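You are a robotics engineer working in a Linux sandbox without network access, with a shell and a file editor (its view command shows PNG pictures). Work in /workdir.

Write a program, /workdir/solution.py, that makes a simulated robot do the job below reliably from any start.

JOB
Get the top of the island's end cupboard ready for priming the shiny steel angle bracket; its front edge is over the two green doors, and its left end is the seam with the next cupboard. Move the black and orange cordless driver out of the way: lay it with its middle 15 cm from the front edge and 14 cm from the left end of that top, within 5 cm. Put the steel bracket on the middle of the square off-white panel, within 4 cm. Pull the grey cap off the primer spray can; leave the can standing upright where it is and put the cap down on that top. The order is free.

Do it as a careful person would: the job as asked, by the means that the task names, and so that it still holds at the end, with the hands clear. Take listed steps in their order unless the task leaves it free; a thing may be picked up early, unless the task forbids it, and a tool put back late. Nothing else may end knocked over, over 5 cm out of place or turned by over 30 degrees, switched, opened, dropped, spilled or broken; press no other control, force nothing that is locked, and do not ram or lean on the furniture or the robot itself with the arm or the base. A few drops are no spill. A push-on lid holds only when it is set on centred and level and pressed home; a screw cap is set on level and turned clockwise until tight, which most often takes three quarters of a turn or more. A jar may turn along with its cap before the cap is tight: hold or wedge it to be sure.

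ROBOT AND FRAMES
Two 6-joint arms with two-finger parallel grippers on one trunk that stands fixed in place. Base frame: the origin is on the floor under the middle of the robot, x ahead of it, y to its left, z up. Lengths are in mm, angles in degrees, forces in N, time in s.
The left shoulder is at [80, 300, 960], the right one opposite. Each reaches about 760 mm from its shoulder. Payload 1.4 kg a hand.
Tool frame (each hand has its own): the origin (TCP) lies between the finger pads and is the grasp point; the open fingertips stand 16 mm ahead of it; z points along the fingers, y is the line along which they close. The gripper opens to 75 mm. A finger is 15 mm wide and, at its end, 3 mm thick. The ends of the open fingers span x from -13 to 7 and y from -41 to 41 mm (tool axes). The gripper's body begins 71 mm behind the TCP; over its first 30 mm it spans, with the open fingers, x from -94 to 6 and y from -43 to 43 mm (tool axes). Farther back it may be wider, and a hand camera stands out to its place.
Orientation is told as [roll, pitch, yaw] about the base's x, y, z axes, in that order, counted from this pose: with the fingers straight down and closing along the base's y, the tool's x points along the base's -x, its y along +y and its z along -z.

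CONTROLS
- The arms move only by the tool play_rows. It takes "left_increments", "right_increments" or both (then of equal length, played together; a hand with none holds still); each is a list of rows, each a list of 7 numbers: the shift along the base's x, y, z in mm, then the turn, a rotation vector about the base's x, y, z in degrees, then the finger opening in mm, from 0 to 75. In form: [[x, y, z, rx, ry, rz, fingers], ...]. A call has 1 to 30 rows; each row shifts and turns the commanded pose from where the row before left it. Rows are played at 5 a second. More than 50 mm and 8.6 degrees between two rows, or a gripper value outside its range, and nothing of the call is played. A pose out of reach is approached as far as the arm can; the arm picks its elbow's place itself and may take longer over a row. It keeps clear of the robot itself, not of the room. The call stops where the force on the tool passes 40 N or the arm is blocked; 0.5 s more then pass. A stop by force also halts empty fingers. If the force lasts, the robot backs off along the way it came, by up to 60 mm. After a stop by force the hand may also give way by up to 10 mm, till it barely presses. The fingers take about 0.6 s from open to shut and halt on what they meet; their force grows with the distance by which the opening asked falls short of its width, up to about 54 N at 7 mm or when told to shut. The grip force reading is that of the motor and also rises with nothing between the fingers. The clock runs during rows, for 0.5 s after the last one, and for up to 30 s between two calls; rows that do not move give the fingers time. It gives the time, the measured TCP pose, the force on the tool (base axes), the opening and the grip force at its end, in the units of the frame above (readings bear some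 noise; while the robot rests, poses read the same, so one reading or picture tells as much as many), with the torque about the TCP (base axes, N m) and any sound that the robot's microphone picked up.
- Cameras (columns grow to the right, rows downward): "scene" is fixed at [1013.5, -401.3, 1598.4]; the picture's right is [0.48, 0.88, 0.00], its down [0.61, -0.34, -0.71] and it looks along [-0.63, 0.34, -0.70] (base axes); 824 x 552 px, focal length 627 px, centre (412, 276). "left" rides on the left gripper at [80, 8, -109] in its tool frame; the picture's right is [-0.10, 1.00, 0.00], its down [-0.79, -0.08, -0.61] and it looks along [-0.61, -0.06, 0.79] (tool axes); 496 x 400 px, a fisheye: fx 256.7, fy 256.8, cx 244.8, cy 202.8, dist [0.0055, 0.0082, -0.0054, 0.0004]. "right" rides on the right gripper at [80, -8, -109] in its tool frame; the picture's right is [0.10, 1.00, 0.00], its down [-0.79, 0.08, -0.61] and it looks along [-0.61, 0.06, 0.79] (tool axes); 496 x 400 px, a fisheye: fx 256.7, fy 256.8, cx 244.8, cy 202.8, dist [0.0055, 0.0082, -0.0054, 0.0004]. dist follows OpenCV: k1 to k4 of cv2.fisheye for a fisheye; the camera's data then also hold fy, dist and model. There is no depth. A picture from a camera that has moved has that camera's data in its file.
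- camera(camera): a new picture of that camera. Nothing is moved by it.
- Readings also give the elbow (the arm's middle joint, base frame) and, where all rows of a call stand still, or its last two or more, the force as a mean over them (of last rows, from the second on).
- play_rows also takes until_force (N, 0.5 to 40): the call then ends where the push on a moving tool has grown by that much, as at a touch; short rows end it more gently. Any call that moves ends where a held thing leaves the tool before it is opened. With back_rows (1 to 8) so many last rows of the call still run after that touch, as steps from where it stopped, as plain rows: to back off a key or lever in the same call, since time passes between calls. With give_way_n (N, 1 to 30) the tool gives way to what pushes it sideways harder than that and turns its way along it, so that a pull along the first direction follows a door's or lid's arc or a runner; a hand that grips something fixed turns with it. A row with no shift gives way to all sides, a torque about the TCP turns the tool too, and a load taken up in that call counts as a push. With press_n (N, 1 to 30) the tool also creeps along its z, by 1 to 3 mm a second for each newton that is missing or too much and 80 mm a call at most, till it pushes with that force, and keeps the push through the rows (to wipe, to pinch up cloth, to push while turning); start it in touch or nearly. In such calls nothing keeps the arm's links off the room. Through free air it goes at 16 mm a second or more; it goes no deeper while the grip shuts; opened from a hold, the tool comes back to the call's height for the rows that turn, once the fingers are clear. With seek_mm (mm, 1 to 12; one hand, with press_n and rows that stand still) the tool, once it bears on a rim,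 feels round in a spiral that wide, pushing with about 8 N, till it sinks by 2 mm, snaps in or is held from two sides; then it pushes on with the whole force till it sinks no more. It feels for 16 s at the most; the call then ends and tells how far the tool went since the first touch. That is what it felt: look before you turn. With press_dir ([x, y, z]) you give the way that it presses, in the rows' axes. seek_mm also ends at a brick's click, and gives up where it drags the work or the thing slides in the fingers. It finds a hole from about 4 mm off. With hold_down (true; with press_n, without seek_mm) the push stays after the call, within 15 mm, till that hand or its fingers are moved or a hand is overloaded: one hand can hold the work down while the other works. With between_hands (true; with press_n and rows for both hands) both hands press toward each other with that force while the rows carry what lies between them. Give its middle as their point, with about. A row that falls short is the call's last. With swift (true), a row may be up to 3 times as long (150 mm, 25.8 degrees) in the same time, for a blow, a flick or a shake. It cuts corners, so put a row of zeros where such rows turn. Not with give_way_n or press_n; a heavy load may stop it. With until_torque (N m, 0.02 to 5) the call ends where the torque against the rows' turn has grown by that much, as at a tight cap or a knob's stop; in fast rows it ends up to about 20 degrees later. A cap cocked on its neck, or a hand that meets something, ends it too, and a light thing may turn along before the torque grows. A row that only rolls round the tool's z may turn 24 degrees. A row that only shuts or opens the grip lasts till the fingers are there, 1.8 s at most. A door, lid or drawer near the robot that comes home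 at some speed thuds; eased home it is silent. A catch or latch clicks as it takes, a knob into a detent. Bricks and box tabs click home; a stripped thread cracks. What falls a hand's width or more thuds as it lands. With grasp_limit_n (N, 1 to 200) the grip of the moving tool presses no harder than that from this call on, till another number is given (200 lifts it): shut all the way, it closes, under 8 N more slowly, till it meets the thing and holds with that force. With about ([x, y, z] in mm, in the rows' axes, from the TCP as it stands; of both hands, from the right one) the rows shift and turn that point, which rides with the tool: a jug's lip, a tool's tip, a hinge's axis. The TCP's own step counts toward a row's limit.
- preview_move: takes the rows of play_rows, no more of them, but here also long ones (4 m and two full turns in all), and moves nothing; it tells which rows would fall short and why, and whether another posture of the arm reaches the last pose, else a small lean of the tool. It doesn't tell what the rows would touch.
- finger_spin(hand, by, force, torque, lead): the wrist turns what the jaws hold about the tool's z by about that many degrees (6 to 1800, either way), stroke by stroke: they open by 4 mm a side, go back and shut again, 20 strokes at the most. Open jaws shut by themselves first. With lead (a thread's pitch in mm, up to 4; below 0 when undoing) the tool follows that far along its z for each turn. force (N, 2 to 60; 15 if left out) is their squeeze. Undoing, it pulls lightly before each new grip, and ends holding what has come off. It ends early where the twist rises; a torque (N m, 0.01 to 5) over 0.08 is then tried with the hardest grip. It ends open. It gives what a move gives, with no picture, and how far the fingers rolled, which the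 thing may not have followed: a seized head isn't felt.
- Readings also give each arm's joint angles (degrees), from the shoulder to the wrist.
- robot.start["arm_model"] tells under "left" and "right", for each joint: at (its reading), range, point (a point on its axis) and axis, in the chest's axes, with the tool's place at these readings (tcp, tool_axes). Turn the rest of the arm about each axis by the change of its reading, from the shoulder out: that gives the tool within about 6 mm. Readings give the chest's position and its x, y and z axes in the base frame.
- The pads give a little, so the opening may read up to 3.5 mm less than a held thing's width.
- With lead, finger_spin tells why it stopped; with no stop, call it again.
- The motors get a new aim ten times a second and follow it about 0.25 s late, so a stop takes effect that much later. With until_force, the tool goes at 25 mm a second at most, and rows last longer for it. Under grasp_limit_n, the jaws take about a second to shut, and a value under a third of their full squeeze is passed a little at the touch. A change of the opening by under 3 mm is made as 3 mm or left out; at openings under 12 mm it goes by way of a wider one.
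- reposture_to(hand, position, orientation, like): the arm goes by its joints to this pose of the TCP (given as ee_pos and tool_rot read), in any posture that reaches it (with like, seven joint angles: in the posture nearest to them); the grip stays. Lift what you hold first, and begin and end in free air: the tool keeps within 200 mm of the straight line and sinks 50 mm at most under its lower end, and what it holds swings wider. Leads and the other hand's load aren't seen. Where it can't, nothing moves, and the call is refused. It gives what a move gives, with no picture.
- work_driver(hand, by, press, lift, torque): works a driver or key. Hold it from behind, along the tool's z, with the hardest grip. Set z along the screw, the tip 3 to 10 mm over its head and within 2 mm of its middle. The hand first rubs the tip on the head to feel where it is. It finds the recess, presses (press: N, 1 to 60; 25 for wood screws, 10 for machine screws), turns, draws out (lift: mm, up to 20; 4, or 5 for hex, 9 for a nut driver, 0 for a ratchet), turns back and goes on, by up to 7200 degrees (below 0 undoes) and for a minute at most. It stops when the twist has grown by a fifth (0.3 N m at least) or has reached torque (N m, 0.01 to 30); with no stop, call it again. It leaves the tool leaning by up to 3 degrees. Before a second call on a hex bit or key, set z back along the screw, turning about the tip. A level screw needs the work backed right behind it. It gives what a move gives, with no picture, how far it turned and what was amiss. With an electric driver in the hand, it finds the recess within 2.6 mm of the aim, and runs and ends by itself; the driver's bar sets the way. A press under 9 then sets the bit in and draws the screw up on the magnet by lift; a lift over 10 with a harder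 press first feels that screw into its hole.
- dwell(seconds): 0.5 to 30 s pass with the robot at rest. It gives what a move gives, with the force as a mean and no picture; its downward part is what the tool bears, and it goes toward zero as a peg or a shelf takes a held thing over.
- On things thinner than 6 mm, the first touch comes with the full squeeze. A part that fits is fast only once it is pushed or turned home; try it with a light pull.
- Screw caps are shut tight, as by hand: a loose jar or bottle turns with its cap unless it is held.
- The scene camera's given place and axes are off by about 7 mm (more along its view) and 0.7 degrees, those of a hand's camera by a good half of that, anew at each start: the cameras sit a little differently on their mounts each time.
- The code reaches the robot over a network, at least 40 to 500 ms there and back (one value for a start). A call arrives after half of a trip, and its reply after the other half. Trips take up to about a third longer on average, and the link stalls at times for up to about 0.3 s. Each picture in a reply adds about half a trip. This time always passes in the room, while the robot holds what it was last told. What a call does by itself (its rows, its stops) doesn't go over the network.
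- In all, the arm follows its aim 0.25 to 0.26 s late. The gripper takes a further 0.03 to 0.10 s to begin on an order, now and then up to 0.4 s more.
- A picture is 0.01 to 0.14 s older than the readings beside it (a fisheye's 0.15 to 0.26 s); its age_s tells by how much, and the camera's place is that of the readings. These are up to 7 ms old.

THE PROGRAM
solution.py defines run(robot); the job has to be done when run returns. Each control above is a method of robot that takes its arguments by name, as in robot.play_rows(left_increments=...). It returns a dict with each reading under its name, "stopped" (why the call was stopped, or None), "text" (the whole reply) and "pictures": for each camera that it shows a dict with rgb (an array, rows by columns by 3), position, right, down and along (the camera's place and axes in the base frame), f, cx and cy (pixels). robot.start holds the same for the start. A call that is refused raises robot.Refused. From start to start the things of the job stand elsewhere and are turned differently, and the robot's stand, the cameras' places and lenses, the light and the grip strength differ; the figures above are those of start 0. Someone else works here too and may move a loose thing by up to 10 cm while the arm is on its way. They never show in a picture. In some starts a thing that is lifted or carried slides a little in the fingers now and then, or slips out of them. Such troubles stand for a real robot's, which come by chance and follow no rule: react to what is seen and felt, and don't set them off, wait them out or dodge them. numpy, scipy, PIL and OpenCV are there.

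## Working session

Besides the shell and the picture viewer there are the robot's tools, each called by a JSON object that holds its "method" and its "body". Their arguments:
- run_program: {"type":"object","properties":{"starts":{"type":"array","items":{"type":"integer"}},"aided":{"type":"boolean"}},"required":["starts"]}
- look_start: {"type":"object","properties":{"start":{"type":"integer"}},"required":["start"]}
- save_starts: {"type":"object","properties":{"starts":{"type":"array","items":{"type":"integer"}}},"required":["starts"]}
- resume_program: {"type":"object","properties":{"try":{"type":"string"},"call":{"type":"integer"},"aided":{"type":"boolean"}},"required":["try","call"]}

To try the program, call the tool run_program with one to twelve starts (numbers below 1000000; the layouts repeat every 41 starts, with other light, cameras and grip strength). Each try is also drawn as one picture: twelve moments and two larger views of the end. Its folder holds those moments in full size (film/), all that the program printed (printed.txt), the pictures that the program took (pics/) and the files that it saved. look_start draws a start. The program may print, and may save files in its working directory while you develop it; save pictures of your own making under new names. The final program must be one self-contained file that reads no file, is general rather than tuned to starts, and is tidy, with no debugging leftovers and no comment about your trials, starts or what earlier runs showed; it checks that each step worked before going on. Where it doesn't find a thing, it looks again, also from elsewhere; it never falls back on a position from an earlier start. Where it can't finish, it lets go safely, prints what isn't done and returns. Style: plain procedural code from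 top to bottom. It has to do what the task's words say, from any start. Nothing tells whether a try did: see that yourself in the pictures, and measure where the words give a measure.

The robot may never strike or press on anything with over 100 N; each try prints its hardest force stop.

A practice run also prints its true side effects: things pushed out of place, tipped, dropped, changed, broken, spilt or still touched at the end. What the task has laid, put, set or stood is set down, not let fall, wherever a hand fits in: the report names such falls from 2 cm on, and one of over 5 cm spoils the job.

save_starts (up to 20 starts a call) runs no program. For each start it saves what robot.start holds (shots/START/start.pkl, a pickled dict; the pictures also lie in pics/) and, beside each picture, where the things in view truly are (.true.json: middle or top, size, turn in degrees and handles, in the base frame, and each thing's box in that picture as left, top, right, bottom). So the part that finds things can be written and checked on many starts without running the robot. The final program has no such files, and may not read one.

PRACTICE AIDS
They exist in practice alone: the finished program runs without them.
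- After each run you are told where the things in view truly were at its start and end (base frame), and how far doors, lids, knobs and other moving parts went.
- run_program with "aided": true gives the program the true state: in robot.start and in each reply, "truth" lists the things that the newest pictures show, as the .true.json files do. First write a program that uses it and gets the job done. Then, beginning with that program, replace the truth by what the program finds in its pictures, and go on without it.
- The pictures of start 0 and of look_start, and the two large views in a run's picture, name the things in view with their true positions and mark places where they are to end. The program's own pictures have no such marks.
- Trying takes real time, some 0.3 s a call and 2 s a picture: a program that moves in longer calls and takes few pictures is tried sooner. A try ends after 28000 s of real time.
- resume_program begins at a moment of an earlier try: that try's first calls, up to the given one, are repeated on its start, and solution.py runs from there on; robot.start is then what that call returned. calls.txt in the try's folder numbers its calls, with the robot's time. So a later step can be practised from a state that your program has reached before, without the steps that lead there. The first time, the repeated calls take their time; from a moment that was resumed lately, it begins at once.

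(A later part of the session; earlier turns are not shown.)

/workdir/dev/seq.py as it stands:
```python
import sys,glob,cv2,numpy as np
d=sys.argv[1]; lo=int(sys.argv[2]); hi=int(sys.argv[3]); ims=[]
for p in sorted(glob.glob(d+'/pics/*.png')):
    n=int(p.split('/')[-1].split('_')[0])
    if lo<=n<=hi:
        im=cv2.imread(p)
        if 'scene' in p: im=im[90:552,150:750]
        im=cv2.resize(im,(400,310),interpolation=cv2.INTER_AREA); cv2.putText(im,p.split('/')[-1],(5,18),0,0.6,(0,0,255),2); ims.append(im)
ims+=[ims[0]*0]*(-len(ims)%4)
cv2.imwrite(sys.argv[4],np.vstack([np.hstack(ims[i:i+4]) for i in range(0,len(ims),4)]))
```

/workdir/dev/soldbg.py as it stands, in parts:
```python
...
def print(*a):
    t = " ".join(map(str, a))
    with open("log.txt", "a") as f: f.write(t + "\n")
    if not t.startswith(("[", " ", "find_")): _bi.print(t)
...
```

{"method": "run_program", "body": {"starts": [30,31,32,33,34,35,36,37,38,39,40]}}

```text
start 30: the program ran to its end; ended at 264 s after 113 calls; force stops 0; side effects: none; picture: runs/026_start30/film.png
truly, at the start (base frame, mm): cordless driver middle [389.0, 5.0, 903.0], turned -18.0 degrees; island end cupboard top top [450.0, -93.0, 870.0], turned -90.0 degrees; steel bracket middle [350.0, -250.0, 895.0], turned -90.0 degrees; primed panel middle [500.0, -300.0, 879.0], turned -90.0 degrees; spray can middle [566.0, -65.0, 959.0], turned 47.0 degrees; tool battery middle [437.0, 113.0, 908.0], turned -18.0 degrees; battery one release catch middle [491.0, 93.0, 907.0], turned to -0.0 degrees (shut 0.0, open 12.0); cordless driver trigger middle [413.0, -13.0, 902.0], slid to -0.0 (shut 0.0, open 9.0); cordless driver direction switch middle [329.0, -74.0, 899.0], slid to 0.0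 (shut 0.0, open 14.0); cordless driver chuck middle [462.0, -78.0, 900.0], turned to 0.0 degrees (shut 0.0, open 360.0); lid middle [566.0, -65.0, 1043.0], turned 47.0 degrees
truly, at the end (base frame, mm): cordless driver middle [444.0, 174.0, 903.0], turned 3.0 degrees; island end cupboard top top [450.0, -93.0, 870.0], turned -90.0 degrees; steel bracket middle [507.0, -297.0, 913.0], turned -90.0 degrees; primed panel middle [500.0, -300.0, 879.0], turned -90.0 degrees; spray can middle [567.0, -66.0, 959.0], turned 44.0 degrees; tool battery middle [450.0, 291.0, 908.0], turned 3.0 degrees
truly, parts that move: battery one release catch turns from 0 (shut) to 12 (open) degrees: -0 at the start, -0 to -0 on the way, -0 at the end; cordless driver trigger slides from 0 (shut) to 9 (open) mm: -0 at the start, -0 to -0 on the way, -0 at the end; cordless driver direction switch slides from 0 (shut) to 14 (open) mm: 0 at the start, 0 to 0 on the way, 0 at the end; cordless driver chuck turns from 0 (shut) to 360 (open) degrees: 0 at the start, -0.3 to 0 on the way, -0.3 at the end; island inner door turns from 0 (shut) to 100 (open) degrees: 0 at the start, 0 to 0 on the way, 0 at the end; island end door turns from 0 (shut) to 100 (open) degrees: 0 at the start, 0 to 0 on the way, 0 at the end
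all done

start 31: the program ran to its end; ended at 292 s after 118 calls; force stops 0; side effects: none; picture: runs/026_start31/film.png
truly, at the start (base frame, mm): cordless driver middle [439.0, 5.0, 903.0], turned -18.0 degrees; island end cupboard top top [500.0, -93.0, 870.0], turned -90.0 degrees; steel bracket middle [400.0, -250.0, 895.0], turned -90.0 degrees; primed panel middle [557.0, -341.0, 879.0], turned -89.0 degrees; spray can middle [630.0, -86.0, 959.0], turned -99.0 degrees; cordless driver direction switch middle [379.0, -74.0, 899.0], slid to 0.0 (shut 0.0, open 14.0); tool battery middle [487.0, 113.0, 908.0], turned -18.0 degrees; cordless driver chuck middle [512.0, -78.0, 900.0], turned to 0.0 degrees (shut 0.0, open 360.0); cordless driver trigger middle [463.0, -13.0, 902.0], slid to -0.0 (shut 0.0, open 9.0); island end door middle [350.0, -300.0, 479.0], turned to 0.0 degrees (shut 0.0, open 100.0); lid middle [630.0, -86.0, 1043.0], turned -99.0 degrees; island inner door middle [350.0, 117.0, 479.0], turned to 0.0 degrees (shut 0.0, open 100.0)
truly, at the end (base frame, mm): cordless driver middle [479.0, 181.0, 903.0], turned -14.0 degrees; island end cupboard top top [500.0, -93.0, 870.0], turned -90.0 degrees; steel bracket middle [561.0, -344.0, 913.0], turned -89.0 degrees; primed panel middle [557.0, -341.0, 879.0], turned -89.0 degrees; spray can middle [634.0, -86.0, 959.0], turned -100.0 degrees
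truly, parts that move: cordless driver direction switch slides from 0 (shut) to 14 (open) mm: 0 at the start, 0 to 0 on the way, 0 at the end; cordless driver chuck turns from 0 (shut) to 360 (open) degrees: 0 at the start, -0.1 to 0 on the way, -0.1 at the end; cordless driver trigger slides from 0 (shut) to 9 (open) mm: -0 at the start, -0 to -0 on the way, -0 at the end; island end door turns from 0 (shut) to 100 (open) degrees: 0 at the start, 0 to 0 on the way, 0 at the end; island inner door turns from 0 (shut) to 100 (open) degrees: 0 at the start, 0 to 0 on the way, 0 at the end; battery one release catch turns from 0 (shut) to 12 (open) degrees: -0 at the start, -0 to -0 on the way, -0 at the end
all done

start 32: the program ran to its end; ended at 301 s after 115 calls; force stops 0; side effects: none; picture: runs/026_start32/film.png
truly, at the start (base frame, mm): cordless driver middle [389.0, 155.0, 903.0], turned -18.0 degrees; island end cupboard top top [450.0, 57.0, 870.0], turned -90.0 degrees; steel bracket middle [350.0, -186.0, 895.0], turned 85.0 degrees; primed panel middle [500.0, -150.0, 879.0], turned -90.0 degrees; spray can middle [579.0, 19.0, 959.0], turned -171.0 degrees; tool battery middle [437.0, 263.0, 908.0], turned -18.0 degrees; cordless driver trigger middle [413.0, 137.0, 902.0], slid to -0.0 (shut 0.0, open 9.0); cordless driver direction switch middle [329.0, 76.0, 899.0], slid to 0.0 (shut 0.0, open 14.0)
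truly, at the end (base frame, mm): cordless driver middle [444.0, 321.0, 903.0], turned 0.0 degrees; island end cupboard top top [450.0, 57.0, 870.0], turned -90.0 degrees; steel bracket middle [508.0, -152.0, 913.0], turned 86.0 degrees; primed panel middle [500.0, -150.0, 879.0], turned -90.0 degrees; spray can middle [579.0, 18.0, 959.0], turned -168.0 degrees; tool battery middle [457.0, 438.0, 908.0], turned 0.0 degrees; battery one release catch middle [514.0, 436.0, 907.0], turned to -0.0 degrees (shut 0.0, open 12.0); cordless driver trigger middle [473.0, 311.0, 902.0], slid to -0.0 (shut 0.0, open 9.0); cordless driver direction switch middle [412.0, 227.0, 899.0], slid to 0.0 (shut 0.0, open 14.0)
truly, parts that move: cordless driver trigger slides from 0 (shut) to 9 (open) mm: -0 at the start, -0 to -0 on the way, -0 at the end; cordless driver direction switch slides from 0 (shut) to 14 (open) mm: 0 at the start, 0 to 0 on the way, 0 at the end; cordless driver chuck turns from 0 (shut) to 360 (open) degrees: 0 at the start, -1.1 to 0.1 on the way, -1.1 at the end; island inner door turns from 0 (shut) to 100 (open) degrees: 0 at the start, 0 to 0 on the way, 0 at the end; battery one release catch turns from 0 (shut) to 12 (open) degrees: -0 at the start, -0 to -0 on the way, -0 at the end; island end door turns from 0 (shut) to 100 (open) degrees: 0 at the start, 0 to 0 on the way, 0 at the end
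all done

start 33: the program ran to its end; ended at 278 s after 121 calls; force stops 0; side effects: none; picture: runs/026_start33/film.png
truly, at the start (base frame, mm): cordless driver middle [389.0, 105.0, 903.0], turned -18.0 degrees; island end cupboard top top [450.0, 7.0, 870.0], turned -90.0 degrees; steel bracket middle [406.0, -131.0, 895.0], turned 144.0 degrees; primed panel middle [525.0, -310.0, 879.0], turned 178.0 degrees; spray can middle [530.0, -112.0, 959.0], turned -158.0 degrees; tool battery middle [437.0, 213.0, 908.0], turned -18.0 degrees; battery one release catch middle [491.0, 193.0, 907.0], turned to -0.0 degrees (shut 0.0, open 12.0); cordless driver trigger middle [413.0, 87.0, 902.0], slid to -0.0 (shut 0.0, open 9.0); cordless driver direction switch middle [329.0, 26.0, 899.0], slid to 0.0 (shut 0.0, open 14.0); cordless driver chuck middle [462.0, 22.0, 900.0], turned to 0.0 degrees (shut 0.0, open 360.0)
truly, at the end (base frame, mm): cordless driver middle [437.0, 274.0, 903.0], turned -14.0 degrees; island end cupboard top top [450.0, 7.0, 870.0], turned -90.0 degrees; steel bracket middle [532.0, -312.0, 913.0], turned 144.0 degrees; primed panel middle [525.0, -310.0, 879.0], turned 178.0 degrees; spray can middle [531.0, -112.0, 959.0], turned -158.0 degrees; tool battery middle [477.0, 385.0, 908.0], turned -14.0 degrees; cordless driver direction switch middle [384.0, 190.0, 899.0], slid to 0.0 (shut 0.0, open 14.0)
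truly, parts that move: battery one release catch turns from 0 (shut) to 12 (open) degrees: -0 at the start, -0 to -0 on the way, -0 at the end; cordless driver trigger slides from 0 (shut) to 9 (open) mm: -0 at the start, -0 to -0 on the way, -0 at the end; cordless driver direction switch slides from 0 (shut) to 14 (open) mm: 0 at the start, 0 to 0 on the way, 0 at the end; cordless driver chuck turns from 0 (shut) to 360 (open) degrees: 0 at the start, 0 to 0.1 on the way, 0.1 at the end; island inner door turns from 0 (shut) to 100 (open) degrees: 0 at the start, 0 to 0 on the way, 0 at the end; island end door turns from 0 (shut) to 100 (open) degrees: 0 at the start, 0 to 0 on the way, 0 at the end
all done

start 34: the program ran to its end; ended at 317 s after 121 calls; force stops 0; side effects: none; picture: runs/026_start34/film.png
truly, at the start (base frame, mm): cordless driver middle [389.0, 55.0, 903.0], turned -18.0 degrees; island end cupboard top top [450.0, -43.0, 870.0], turned -90.0 degrees; steel bracket middle [350.0, -220.0, 895.0], turned 82.0 degrees; primed panel middle [500.0, -250.0, 879.0], turned -90.0 degrees; spray can middle [550.0, 4.0, 959.0], turned -18.0 degrees; tool battery middle [437.0, 163.0, 908.0], turned -18.0 degrees; battery one release catch middle [491.0, 143.0, 907.0], turned to -0.0 degrees (shut 0.0, open 12.0); cordless driver trigger middle [413.0, 37.0, 902.0], slid to -0.0 (shut 0.0, open 9.0); cordless driver direction switch middle [329.0, -24.0, 899.0], slid to 0.0 (shut 0.0, open 14.0); lid middle [550.0, 4.0, 1043.0], turned -18.0 degrees; cordless driver chuck middle [462.0, -28.0, 900.0], turned to 0.0 degrees (shut 0.0, open 360.0)
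truly, at the end (base frame, mm): cordless driver middle [443.0, 226.0, 903.0], turned 1.0 degrees; island end cupboard top top [450.0, -43.0, 870.0], turned -90.0 degrees; steel bracket middle [510.0, -249.0, 913.0], turned 83.0 degrees; primed panel middle [500.0, -250.0, 879.0], turned -90.0 degrees; spray can middle [550.0, 4.0, 959.0], turned -17.0 degrees; tool battery middle [453.0, 343.0, 908.0], turned 1.0 degrees
truly, parts that move: battery one release catch turns from 0 (shut) to 12 (open) degrees: -0 at the start, -0 to -0 on the way, -0 at the end; cordless driver trigger slides from 0 (shut) to 9 (open) mm: -0 at the start, -0 to -0 on the way, -0 at the end; cordless driver direction switch slides from 0 (shut) to 14 (open) mm: 0 at the start, 0 to 0 on the way, 0 at the end; cordless driver chuck turns from 0 (shut) to 360 (open) degrees: 0 at the start, -0.1 to 0 on the way, -0.1 at the end; island inner door turns from 0 (shut) to 100 (open) degrees: 0 at the start, 0 to 0 on the way, 0 at the end; island end door turns from 0 (shut) to 100 (open) degrees: 0 at the start, 0 to 0 on the way, 0 at the end
all done

start 35: the program ran to its end; ended at 290 s after 122 calls; force stops 0; side effects: none; picture: runs/026_start35/film.png
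truly, at the start (base frame, mm): cordless driver middle [439.0, 55.0, 903.0], turned -18.0 degrees; island end cupboard top top [500.0, -43.0, 870.0], turned -90.0 degrees; steel bracket middle [427.0, -258.0, 895.0], turned -90.0 degrees; primed panel middle [575.0, -323.0, 879.0], turned 2.0 degrees; spray can middle [566.0, -129.0, 959.0], turned -129.0 degrees; tool battery middle [487.0, 163.0, 908.0], turned -18.0 degrees; battery one release catch middle [541.0, 143.0, 907.0], turned to -0.0 degrees (shut 0.0, open 12.0); cordless driver direction switch middle [379.0, -24.0, 899.0], slid to 0.0 (shut 0.0, open 14.0); cordless driver trigger middle [463.0, 37.0, 902.0], slid to -0.0 (shut 0.0, open 9.0); cordless driver chuck middle [512.0, -28.0, 900.0], turned to 0.0 degrees (shut 0.0, open 360.0); lid middle [566.0, -129.0, 1043.0], turned -129.0 degrees; island end door middle [350.0, -250.0, 479.0], turned to 0.0 degrees (shut 0.0, open 100.0); island inner door middle [350.0, 167.0, 479.0], turned to 0.0 degrees (shut 0.0, open 100.0)
truly, at the end (base frame, mm): cordless driver middle [483.0, 223.0, 903.0], turned -13.0 degrees; island end cupboard top top [500.0, -43.0, 870.0], turned -90.0 degrees; steel bracket middle [583.0, -323.0, 913.0], turned -90.0 degrees; primed panel middle [575.0, -323.0, 879.0], turned 2.0 degrees; spray can middle [568.0, -131.0, 959.0], turned -128.0 degrees
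truly, parts that move: battery one release catch turns from 0 (shut) to 12 (open) degrees: -0 at the start, -0 to -0 on the way, -0 at the end; cordless driver direction switch slides from 0 (shut) to 14 (open) mm: 0 at the start, 0 to 0 on the way, 0 at the end; cordless driver trigger slides from 0 (shut) to 9 (open) mm: -0 at the start, -0 to -0 on the way, -0 at the end; cordless driver chuck turns from 0 (shut) to 360 (open) degrees: 0 at the start, 0 to 0.4 on the way, 0.4 at the end; island end door turns from 0 (shut) to 100 (open) degrees: 0 at the start, 0 to 0 on the way, 0 at the end; island inner door turns from 0 (shut) to 100 (open) degrees: 0 at the start, 0 to 0 on the way, 0 at the end
all done

start 36: the program ran to its end; ended at 284 s after 118 calls; force stops 0; side effects: none; picture: runs/026_start36/film.png
truly, at the start (base frame, mm): cordless driver middle [439.0, 5.0, 903.0], turned -18.0 degrees; island end cupboard top top [500.0, -93.0, 870.0], turned -90.0 degrees; steel bracket middle [400.0, -250.0, 895.0], turned -90.0 degrees; primed panel middle [562.0, -338.0, 879.0], turned -172.0 degrees; spray can middle [548.0, -161.0, 959.0], turned 2.0 degrees; cordless driver direction switch middle [379.0, -74.0, 899.0], slid to 0.0 (shut 0.0, open 14.0); tool battery middle [487.0, 113.0, 908.0], turned -18.0 degrees; cordless driver chuck middle [512.0, -78.0, 900.0], turned to 0.0 degrees (shut 0.0, open 360.0); battery one release catch middle [541.0, 93.0, 907.0], turned to -0.0 degrees (shut 0.0, open 12.0); lid middle [548.0, -161.0, 1043.0], turned 2.0 degrees; cordless driver trigger middle [463.0, -13.0, 902.0], slid to -0.0 (shut 0.0, open 9.0); island end door middle [350.0, -300.0, 479.0], turned to 0.0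 degrees (shut 0.0, open 100.0); island inner door middle [350.0, 117.0, 479.0], turned to 0.0 degrees (shut 0.0, open 100.0)
truly, at the end (base frame, mm): cordless driver middle [468.0, 183.0, 903.0], turned -13.0 degrees; island end cupboard top top [500.0, -93.0, 870.0], turned -90.0 degrees; steel bracket middle [570.0, -345.0, 913.0], turned -91.0 degrees; primed panel middle [562.0, -338.0, 879.0], turned -172.0 degrees; spray can middle [549.0, -163.0, 959.0], turned 3.0 degrees; lid middle [410.0, -450.0, 895.0], turned -27.0 degrees
truly, parts that move: cordless driver direction switch slides from 0 (shut) to 14 (open) mm: 0 at the start, 0 to 0 on the way, 0 at the end; cordless driver chuck turns from 0 (shut) to 360 (open) degrees: 0 at the start, -0.5 to 0 on the way, -0.5 at the end; battery one release catch turns from 0 (shut) to 12 (open) degrees: -0 at the start, -0 to -0 on the way, -0 at the end; cordless driver trigger slides from 0 (shut) to 9 (open) mm: -0 at the start, -0 to -0 on the way, -0 at the end; island end door turns from 0 (shut) to 100 (open) degrees: 0 at the start, 0 to 0 on the way, 0 at the end; island inner door turns from 0 (shut) to 100 (open) degrees: 0 at the start, 0 to 0 on the way, 0 at the end
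all done

start 37: the program ran to its end; ended at 280 s after 118 calls; force stops 0; side effects: none; picture: runs/026_start37/film.png
truly, at the start (base frame, mm): cordless driver middle [389.0, 55.0, 903.0], turned -18.0 degrees; island end cupboard top top [450.0, -43.0, 870.0], turned -90.0 degrees; steel bracket middle [353.0, -147.0, 895.0], turned 90.0 degrees; primed panel middle [504.0, -354.0, 879.0], turned 6.0 degrees; spray can middle [471.0, -177.0, 959.0], turned -29.0 degrees; tool battery middle [437.0, 163.0, 908.0], turned -18.0 degrees; battery one release catch middle [491.0, 143.0, 907.0], turned to -0.0 degrees (shut 0.0, open 12.0); cordless driver trigger middle [413.0, 37.0, 902.0], slid to -0.0 (shut 0.0, open 9.0); cordless driver direction switch middle [329.0, -24.0, 899.0], slid to 0.0 (shut 0.0, open 14.0); lid middle [471.0, -177.0, 1043.0], turned -29.0 degrees; cordless driver chuck middle [462.0, -28.0, 900.0], turned to 0.0 degrees (shut 0.0, open 360.0)
truly, at the end (base frame, mm): cordless driver middle [429.0, 218.0, 903.0], turned -13.0 degrees; island end cupboard top top [450.0, -43.0, 870.0], turned -90.0 degrees; steel bracket middle [512.0, -354.0, 913.0], turned 89.0 degrees; primed panel middle [504.0, -354.0, 879.0], turned 6.0 degrees; spray can middle [471.0, -178.0, 959.0], turned -30.0 degrees; lid middle [361.0, -396.0, 895.0], turned -102.0 degrees; tool battery middle [467.0, 330.0, 908.0], turned -13.0 degrees
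truly, parts that move: battery one release catch turns from 0 (shut) to 12 (open) degrees: -0 at the start, -0 to -0 on the way, -0 at the end; cordless driver trigger slides from 0 (shut) to 9 (open) mm: -0 at the start, -0 to -0 on the way, -0 at the end; cordless driver direction switch slides from 0 (shut) to 14 (open) mm: 0 at the start, 0 to 0 on the way, 0 at the end; cordless driver chuck turns from 0 (shut) to 360 (open) degrees: 0 at the start, -0.3 to 0 on the way, -0.3 at the end; island inner door turns from 0 (shut) to 100 (open) degrees: 0 at the start, 0 to 0 on the way, 0 at the end; island end door turns from 0 (shut) to 100 (open) degrees: 0 at the start, 0 to 0 on the way, 0 at the end
all done

start 38: the program ran to its end; ended at 302 s after 128 calls; force stops 0; side effects: none; picture: runs/026_start38/film.png
truly, at the start (base frame, mm): cordless driver middle [389.0, 5.0, 903.0], turned -18.0 degrees; island end cupboard top top [450.0, -93.0, 870.0], turned -90.0 degrees; steel bracket middle [350.0, -250.0, 895.0], turned -90.0 degrees; primed panel middle [500.0, -300.0, 879.0], turned -90.0 degrees; spray can middle [538.0, -42.0, 959.0], turned 85.0 degrees; tool battery middle [437.0, 113.0, 908.0], turned -18.0 degrees; battery one release catch middle [491.0, 93.0, 907.0], turned to -0.0 degrees (shut 0.0, open 12.0); cordless driver trigger middle [413.0, -13.0, 902.0], slid to -0.0 (shut 0.0, open 9.0); cordless driver direction switch middle [329.0, -74.0, 899.0], slid to 0.0 (shut 0.0, open 14.0); lid middle [538.0, -42.0, 1043.0], turned 85.0 degrees; cordless driver chuck middle [462.0, -78.0, 900.0], turned to 0.0 degrees (shut 0.0, open 360.0)
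truly, at the end (base frame, mm): cordless driver middle [436.0, 177.0, 903.0], turned -12.0 degrees; island end cupboard top top [450.0, -93.0, 870.0], turned -90.0 degrees; steel bracket middle [509.0, -298.0, 913.0], turned -90.0 degrees; primed panel middle [500.0, -300.0, 879.0], turned -90.0 degrees; spray can middle [541.0, -42.0, 959.0], turned 85.0 degrees; tool battery middle [473.0, 289.0, 908.0], turned -12.0 degrees
truly, parts that move: battery one release catch turns from 0 (shut) to 12 (open) degrees: -0 at the start, -0 to -0 on the way, -0 at the end; cordless driver trigger slides from 0 (shut) to 9 (open) mm: -0 at the start, -0 to -0 on the way, -0 at the end; cordless driver direction switch slides from 0 (shut) to 14 (open) mm: 0 at the start, 0 to 0 on the way, 0 at the end; cordless driver chuck turns from 0 (shut) to 360 (open) degrees: 0 at the start, 0 to 0.2 on the way, 0.2 at the end; island inner door turns from 0 (shut) to 100 (open) degrees: 0 at the start, 0 to 0 on the way, 0 at the end; island end door turns from 0 (shut) to 100 (open) degrees: 0 at the start, 0 to 0 on the way, 0 at the end
no longer at its place: bracket
all done

start 39: the program ran to its end; ended at 295 s after 115 calls; force stops 0; side effects: none; picture: runs/026_start39/film.png
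truly, at the start (base frame, mm): cordless driver middle [389.0, 55.0, 903.0], turned -18.0 degrees; island end cupboard top top [450.0, -43.0, 870.0], turned -90.0 degrees; steel bracket middle [349.0, -169.0, 895.0], turned 101.0 degrees; primed panel middle [530.0, -266.0, 879.0], turned 88.0 degrees; spray can middle [578.0, 5.0, 959.0], turned 85.0 degrees; tool battery middle [437.0, 163.0, 908.0], turned -18.0 degrees; battery one release catch middle [491.0, 143.0, 907.0], turned to -0.0 degrees (shut 0.0, open 12.0); cordless driver trigger middle [413.0, 37.0, 902.0], slid to -0.0 (shut 0.0, open 9.0); cordless driver direction switch middle [329.0, -24.0, 899.0], slid to 0.0 (shut 0.0, open 14.0); cordless driver chuck middle [462.0, -28.0, 900.0], turned to 0.0 degrees (shut 0.0, open 360.0); lid middle [578.0, 5.0, 1043.0], turned 85.0 degrees
truly, at the end (base frame, mm): cordless driver middle [434.0, 226.0, 903.0], turned -14.0 degrees; island end cupboard top top [450.0, -43.0, 870.0], turned -90.0 degrees; steel bracket middle [535.0, -266.0, 913.0], turned 102.0 degrees; primed panel middle [530.0, -266.0, 879.0], turned 88.0 degrees; spray can middle [582.0, 5.0, 959.0], turned 85.0 degrees; tool battery middle [474.0, 336.0, 908.0], turned -14.0 degrees
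truly, parts that move: battery one release catch turns from 0 (shut) to 12 (open) degrees: -0 at the start, -0 to -0 on the way, -0 at the end; cordless driver trigger slides from 0 (shut) to 9 (open) mm: -0 at the start, -0 to -0 on the way, -0 at the end; cordless driver direction switch slides from 0 (shut) to 14 (open) mm: 0 at the start, 0 to 0 on the way, 0 at the end; cordless driver chuck turns from 0 (shut) to 360 (open) degrees: 0 at the start, -0.5 to 0 on the way, -0.5 at the end; island inner door turns from 0 (shut) to 100 (open) degrees: 0 at the start, 0 to 0 on the way, 0 at the end; island end door turns from 0 (shut) to 100 (open) degrees: 0 at the start, 0 to 0 on the way, 0 at the end
all done

start 40: the program ran to its end; ended at 298 s after 127 calls; force stops 0; side effects: none; picture: runs/026_start40/film.png
truly, at the start (base frame, mm): cordless driver middle [439.0, 5.0, 903.0], turned -18.0 degrees; island end cupboard top top [500.0, -93.0, 870.0], turned -90.0 degrees; steel bracket middle [402.0, -286.0, 895.0], turned -87.0 degrees; primed panel middle [554.0, -321.0, 879.0], turned 1.0 degrees; spray can middle [629.0, -109.0, 959.0], turned -82.0 degrees; cordless driver direction switch middle [379.0, -74.0, 899.0], slid to 0.0 (shut 0.0, open 14.0); tool battery middle [487.0, 113.0, 908.0], turned -18.0 degrees; cordless driver chuck middle [512.0, -78.0, 900.0], turned to 0.0 degrees (shut 0.0, open 360.0); battery one release catch middle [541.0, 93.0, 907.0], turned to -0.0 degrees (shut 0.0, open 12.0); cordless driver trigger middle [463.0, -13.0, 902.0], slid to -0.0 (shut 0.0, open 9.0); island end door middle [350.0, -300.0, 479.0], turned to 0.0 degrees (shut 0.0, open 100.0); lid middle [629.0, -109.0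, 1043.0], turned -82.0 degrees; island inner door middle [350.0, 117.0, 479.0], turned to 0.0 degrees (shut 0.0, open 100.0)
truly, at the end (base frame, mm): cordless driver middle [486.0, 178.0, 903.0], turned 2.0 degrees; island end cupboard top top [500.0, -93.0, 870.0], turned -90.0 degrees; steel bracket middle [563.0, -324.0, 913.0], turned -85.0 degrees; primed panel middle [554.0, -321.0, 879.0], turned 1.0 degrees; spray can middle [631.0, -111.0, 959.0], turned -83.0 degrees
truly, parts that move: cordless driver direction switch slides from 0 (shut) to 14 (open) mm: 0 at the start, 0 to 0 on the way, 0 at the end; cordless driver chuck turns from 0 (shut) to 360 (open) degrees: 0 at the start, -0.4 to 0 on the way, -0.4 at the end; battery one release catch turns from 0 (shut) to 12 (open) degrees: -0 at the start, -0 to -0 on the way, -0 at the end; cordless driver trigger slides from 0 (shut) to 9 (open) mm: -0 at the start, -0 to -0 on the way, -0 at the end; island end door turns from 0 (shut) to 100 (open) degrees: 0 at the start, 0 to 0 on the way, 0 at the end; island inner door turns from 0 (shut) to 100 (open) degrees: 0 at the start, 0 to 0 on the way, 0 at the end
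all done
```

```bash
cd /workdir; python3 - <<'EOF'
import numpy as np, glob, cv2
D={30:((444,174),(450,-93),(507,-297),(500,-300),(566,-65),(567,-66)),31:((479,181),(500,-93),(561,-344),(557,-341),(630,-86),(634,-86)),
32:((444,321),(450,57),(508,-152),(500,-150),(579,19),(579,18)),33:((437,274),(450,7),(532,-312),(525,-310),(530,-112),(531,-112)),
34:((443,226),(450,-43),(510,-249),(500,-250),(550,4),(550,4)),35:((483,223),(500,-43),(583,-323),(575,-323),(566,-129),(568,-131)),
36:((468,183),(500,-93),(570,-345),(562,-338),(548,-161),(549,-163)),37:((429,218),(450,-43),(512,-354),(504,-354),(471,-177),(471,-178)),
38:((436,177),(450,-93),(509,-298),(500,-300),(538,-42),(541,-42)),39:((434,226),(450,-43),(535,-266),(530,-266),(578,5),(582,5)),
40:((486,178),(500,-93),(563,-324),(554,-321),(629,-109),(631,-111))}
for s,v in D.items():
    d,t,b,p,c0,c1=map(np.array,v); print(s,'driver %.0f  bracket %.0f  can %.0f'%(np.linalg.norm(d-t-(0,278)),np.linalg.norm(b-p),np.linalg.norm(c1-c0)))
ims=[]
for s in D:
    im=cv2.resize(cv2.imread(sorted(glob.glob(f'runs/026_start{s}/pics/*scene.png'))[-1]),(536,359),interpolation=cv2.INTER_AREA); cv2.putText(im,str(s),(5,22),0,0.8,(0,0,255),2); ims.append(im)
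ims.append(ims[0]*0); cv2.imwrite('dev/c.png',np.vstack([np.hstack(ims[i:i+3]) for i in range(0,12,3)]))
EOF
python3 dev/seq.py runs/026_start38 108 128 dev/m0.png; md5sum solution.py runs/026_start40/solution.py
```

```text
30 driver 13  bracket 8  can 1
31 driver 21  bracket 5  can 4
32 driver 15  bracket 8  can 1
33 driver 17  bracket 7  can 1
34 driver 11  bracket 10  can 0
35 driver 21  bracket 8  can 3
36 driver 32  bracket 11  can 2
37 driver 27  bracket 8  can 1
38 driver 16  bracket 9  can 3
39 driver 18  bracket 5  can 4
40 driver 16  bracket 9  can 3
681d249d8b85a5e1215c418fe07c394a  solution.py
681d249d8b85a5e1215c418fe07c394a  runs/026_start40/solution.py
```

View /workdir/dev/c.png

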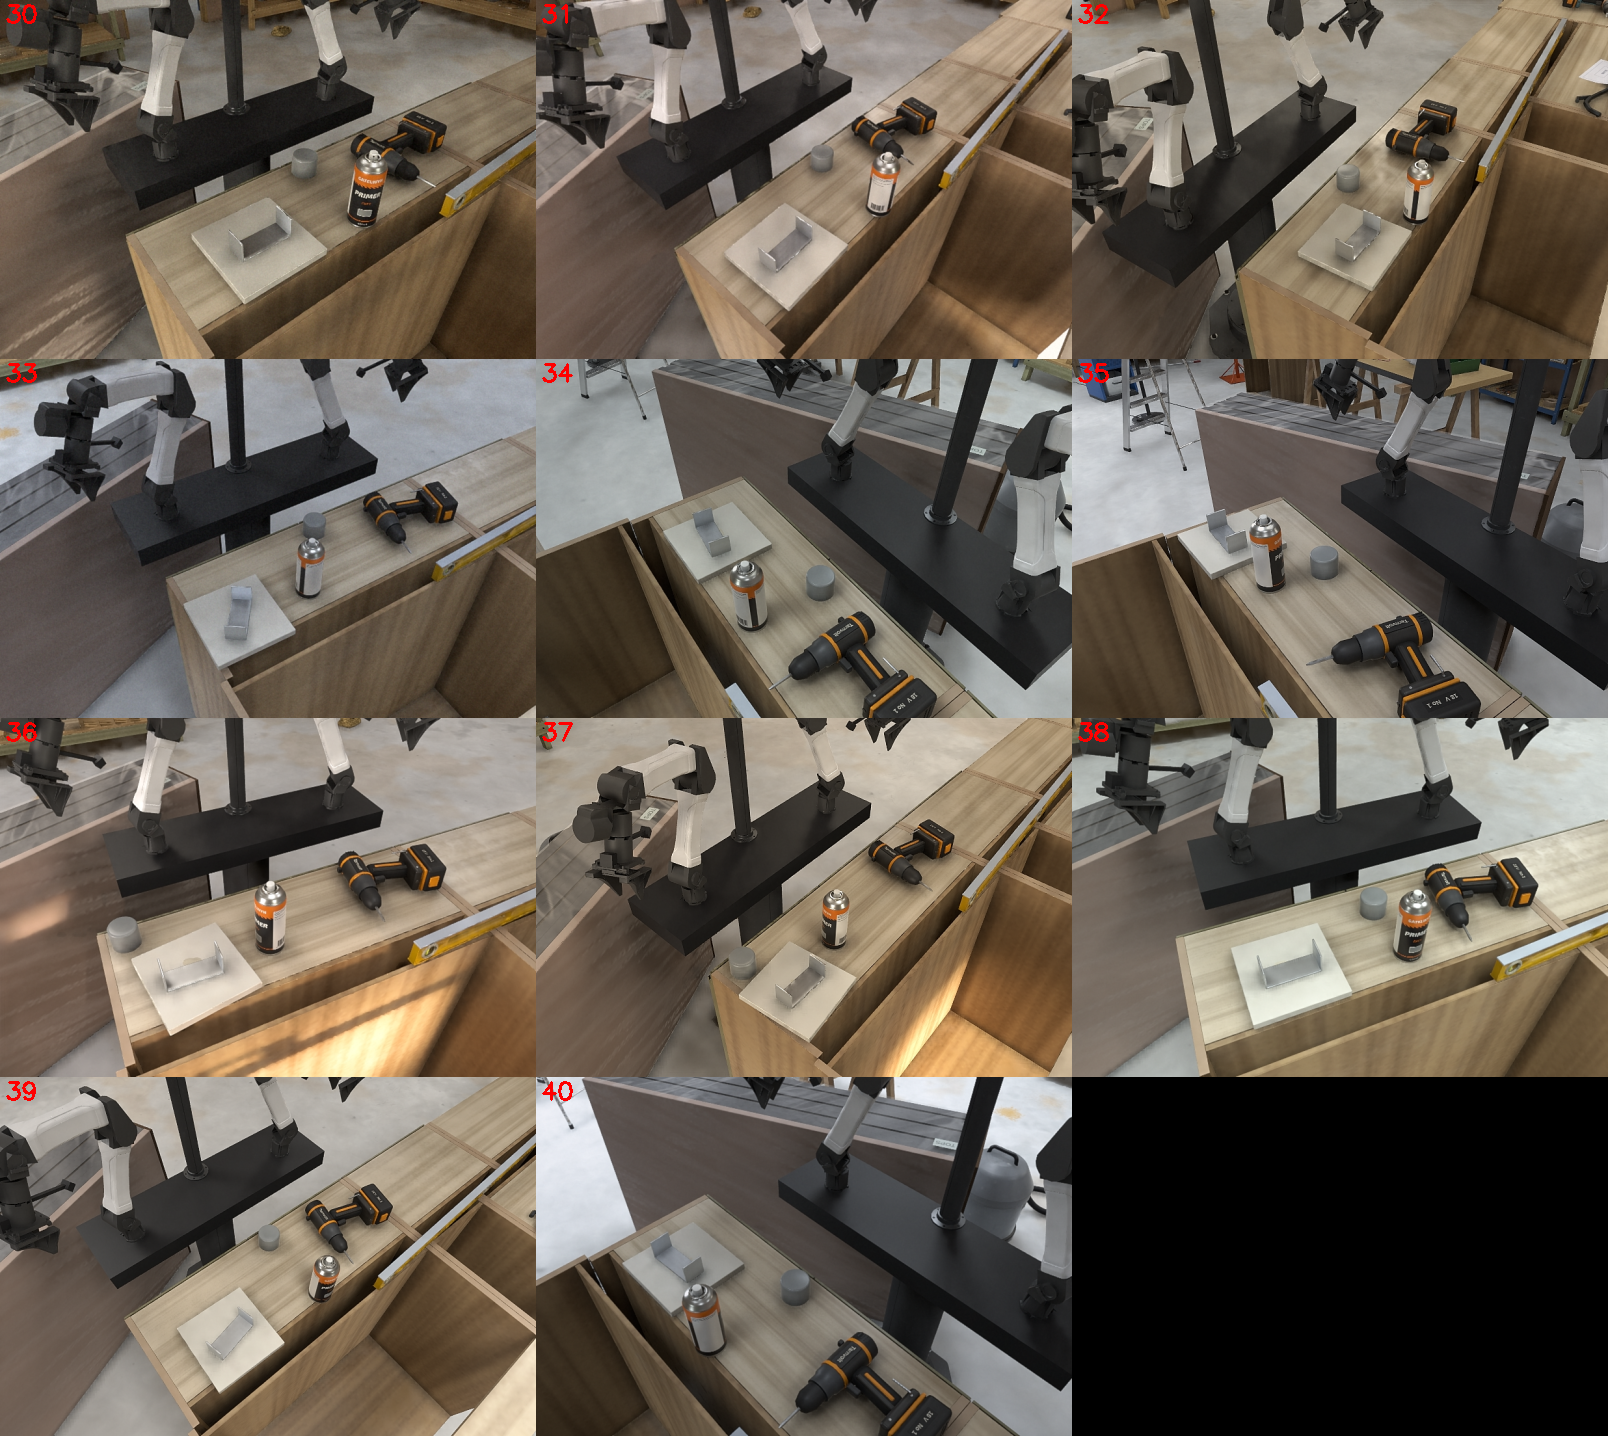

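View /workdir/dev/m0.png

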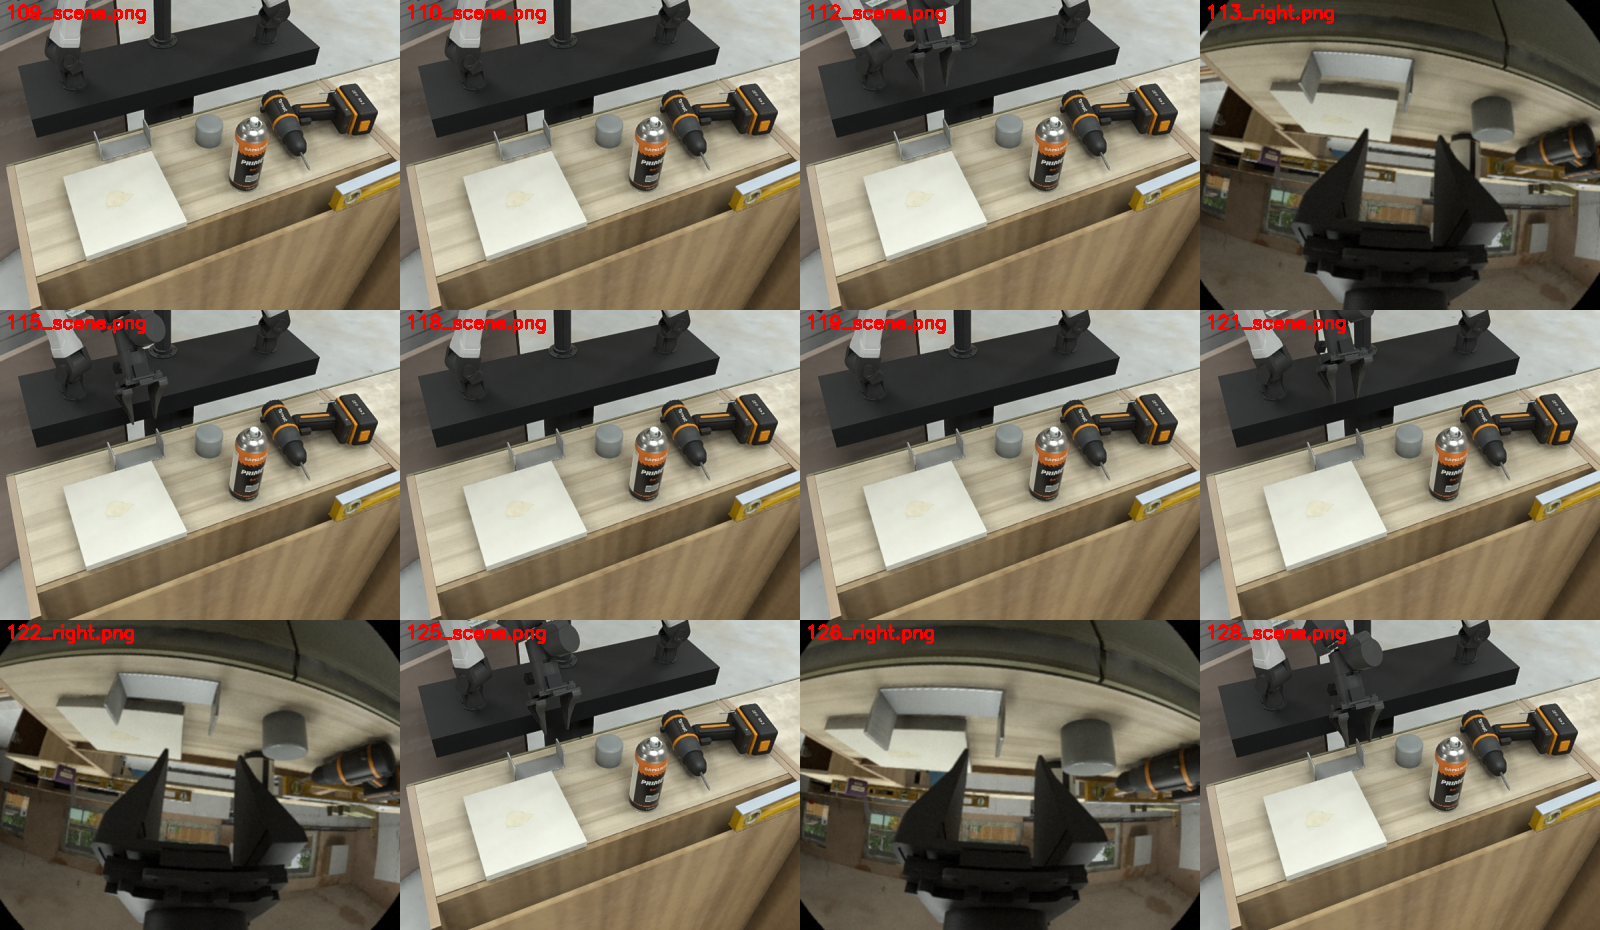

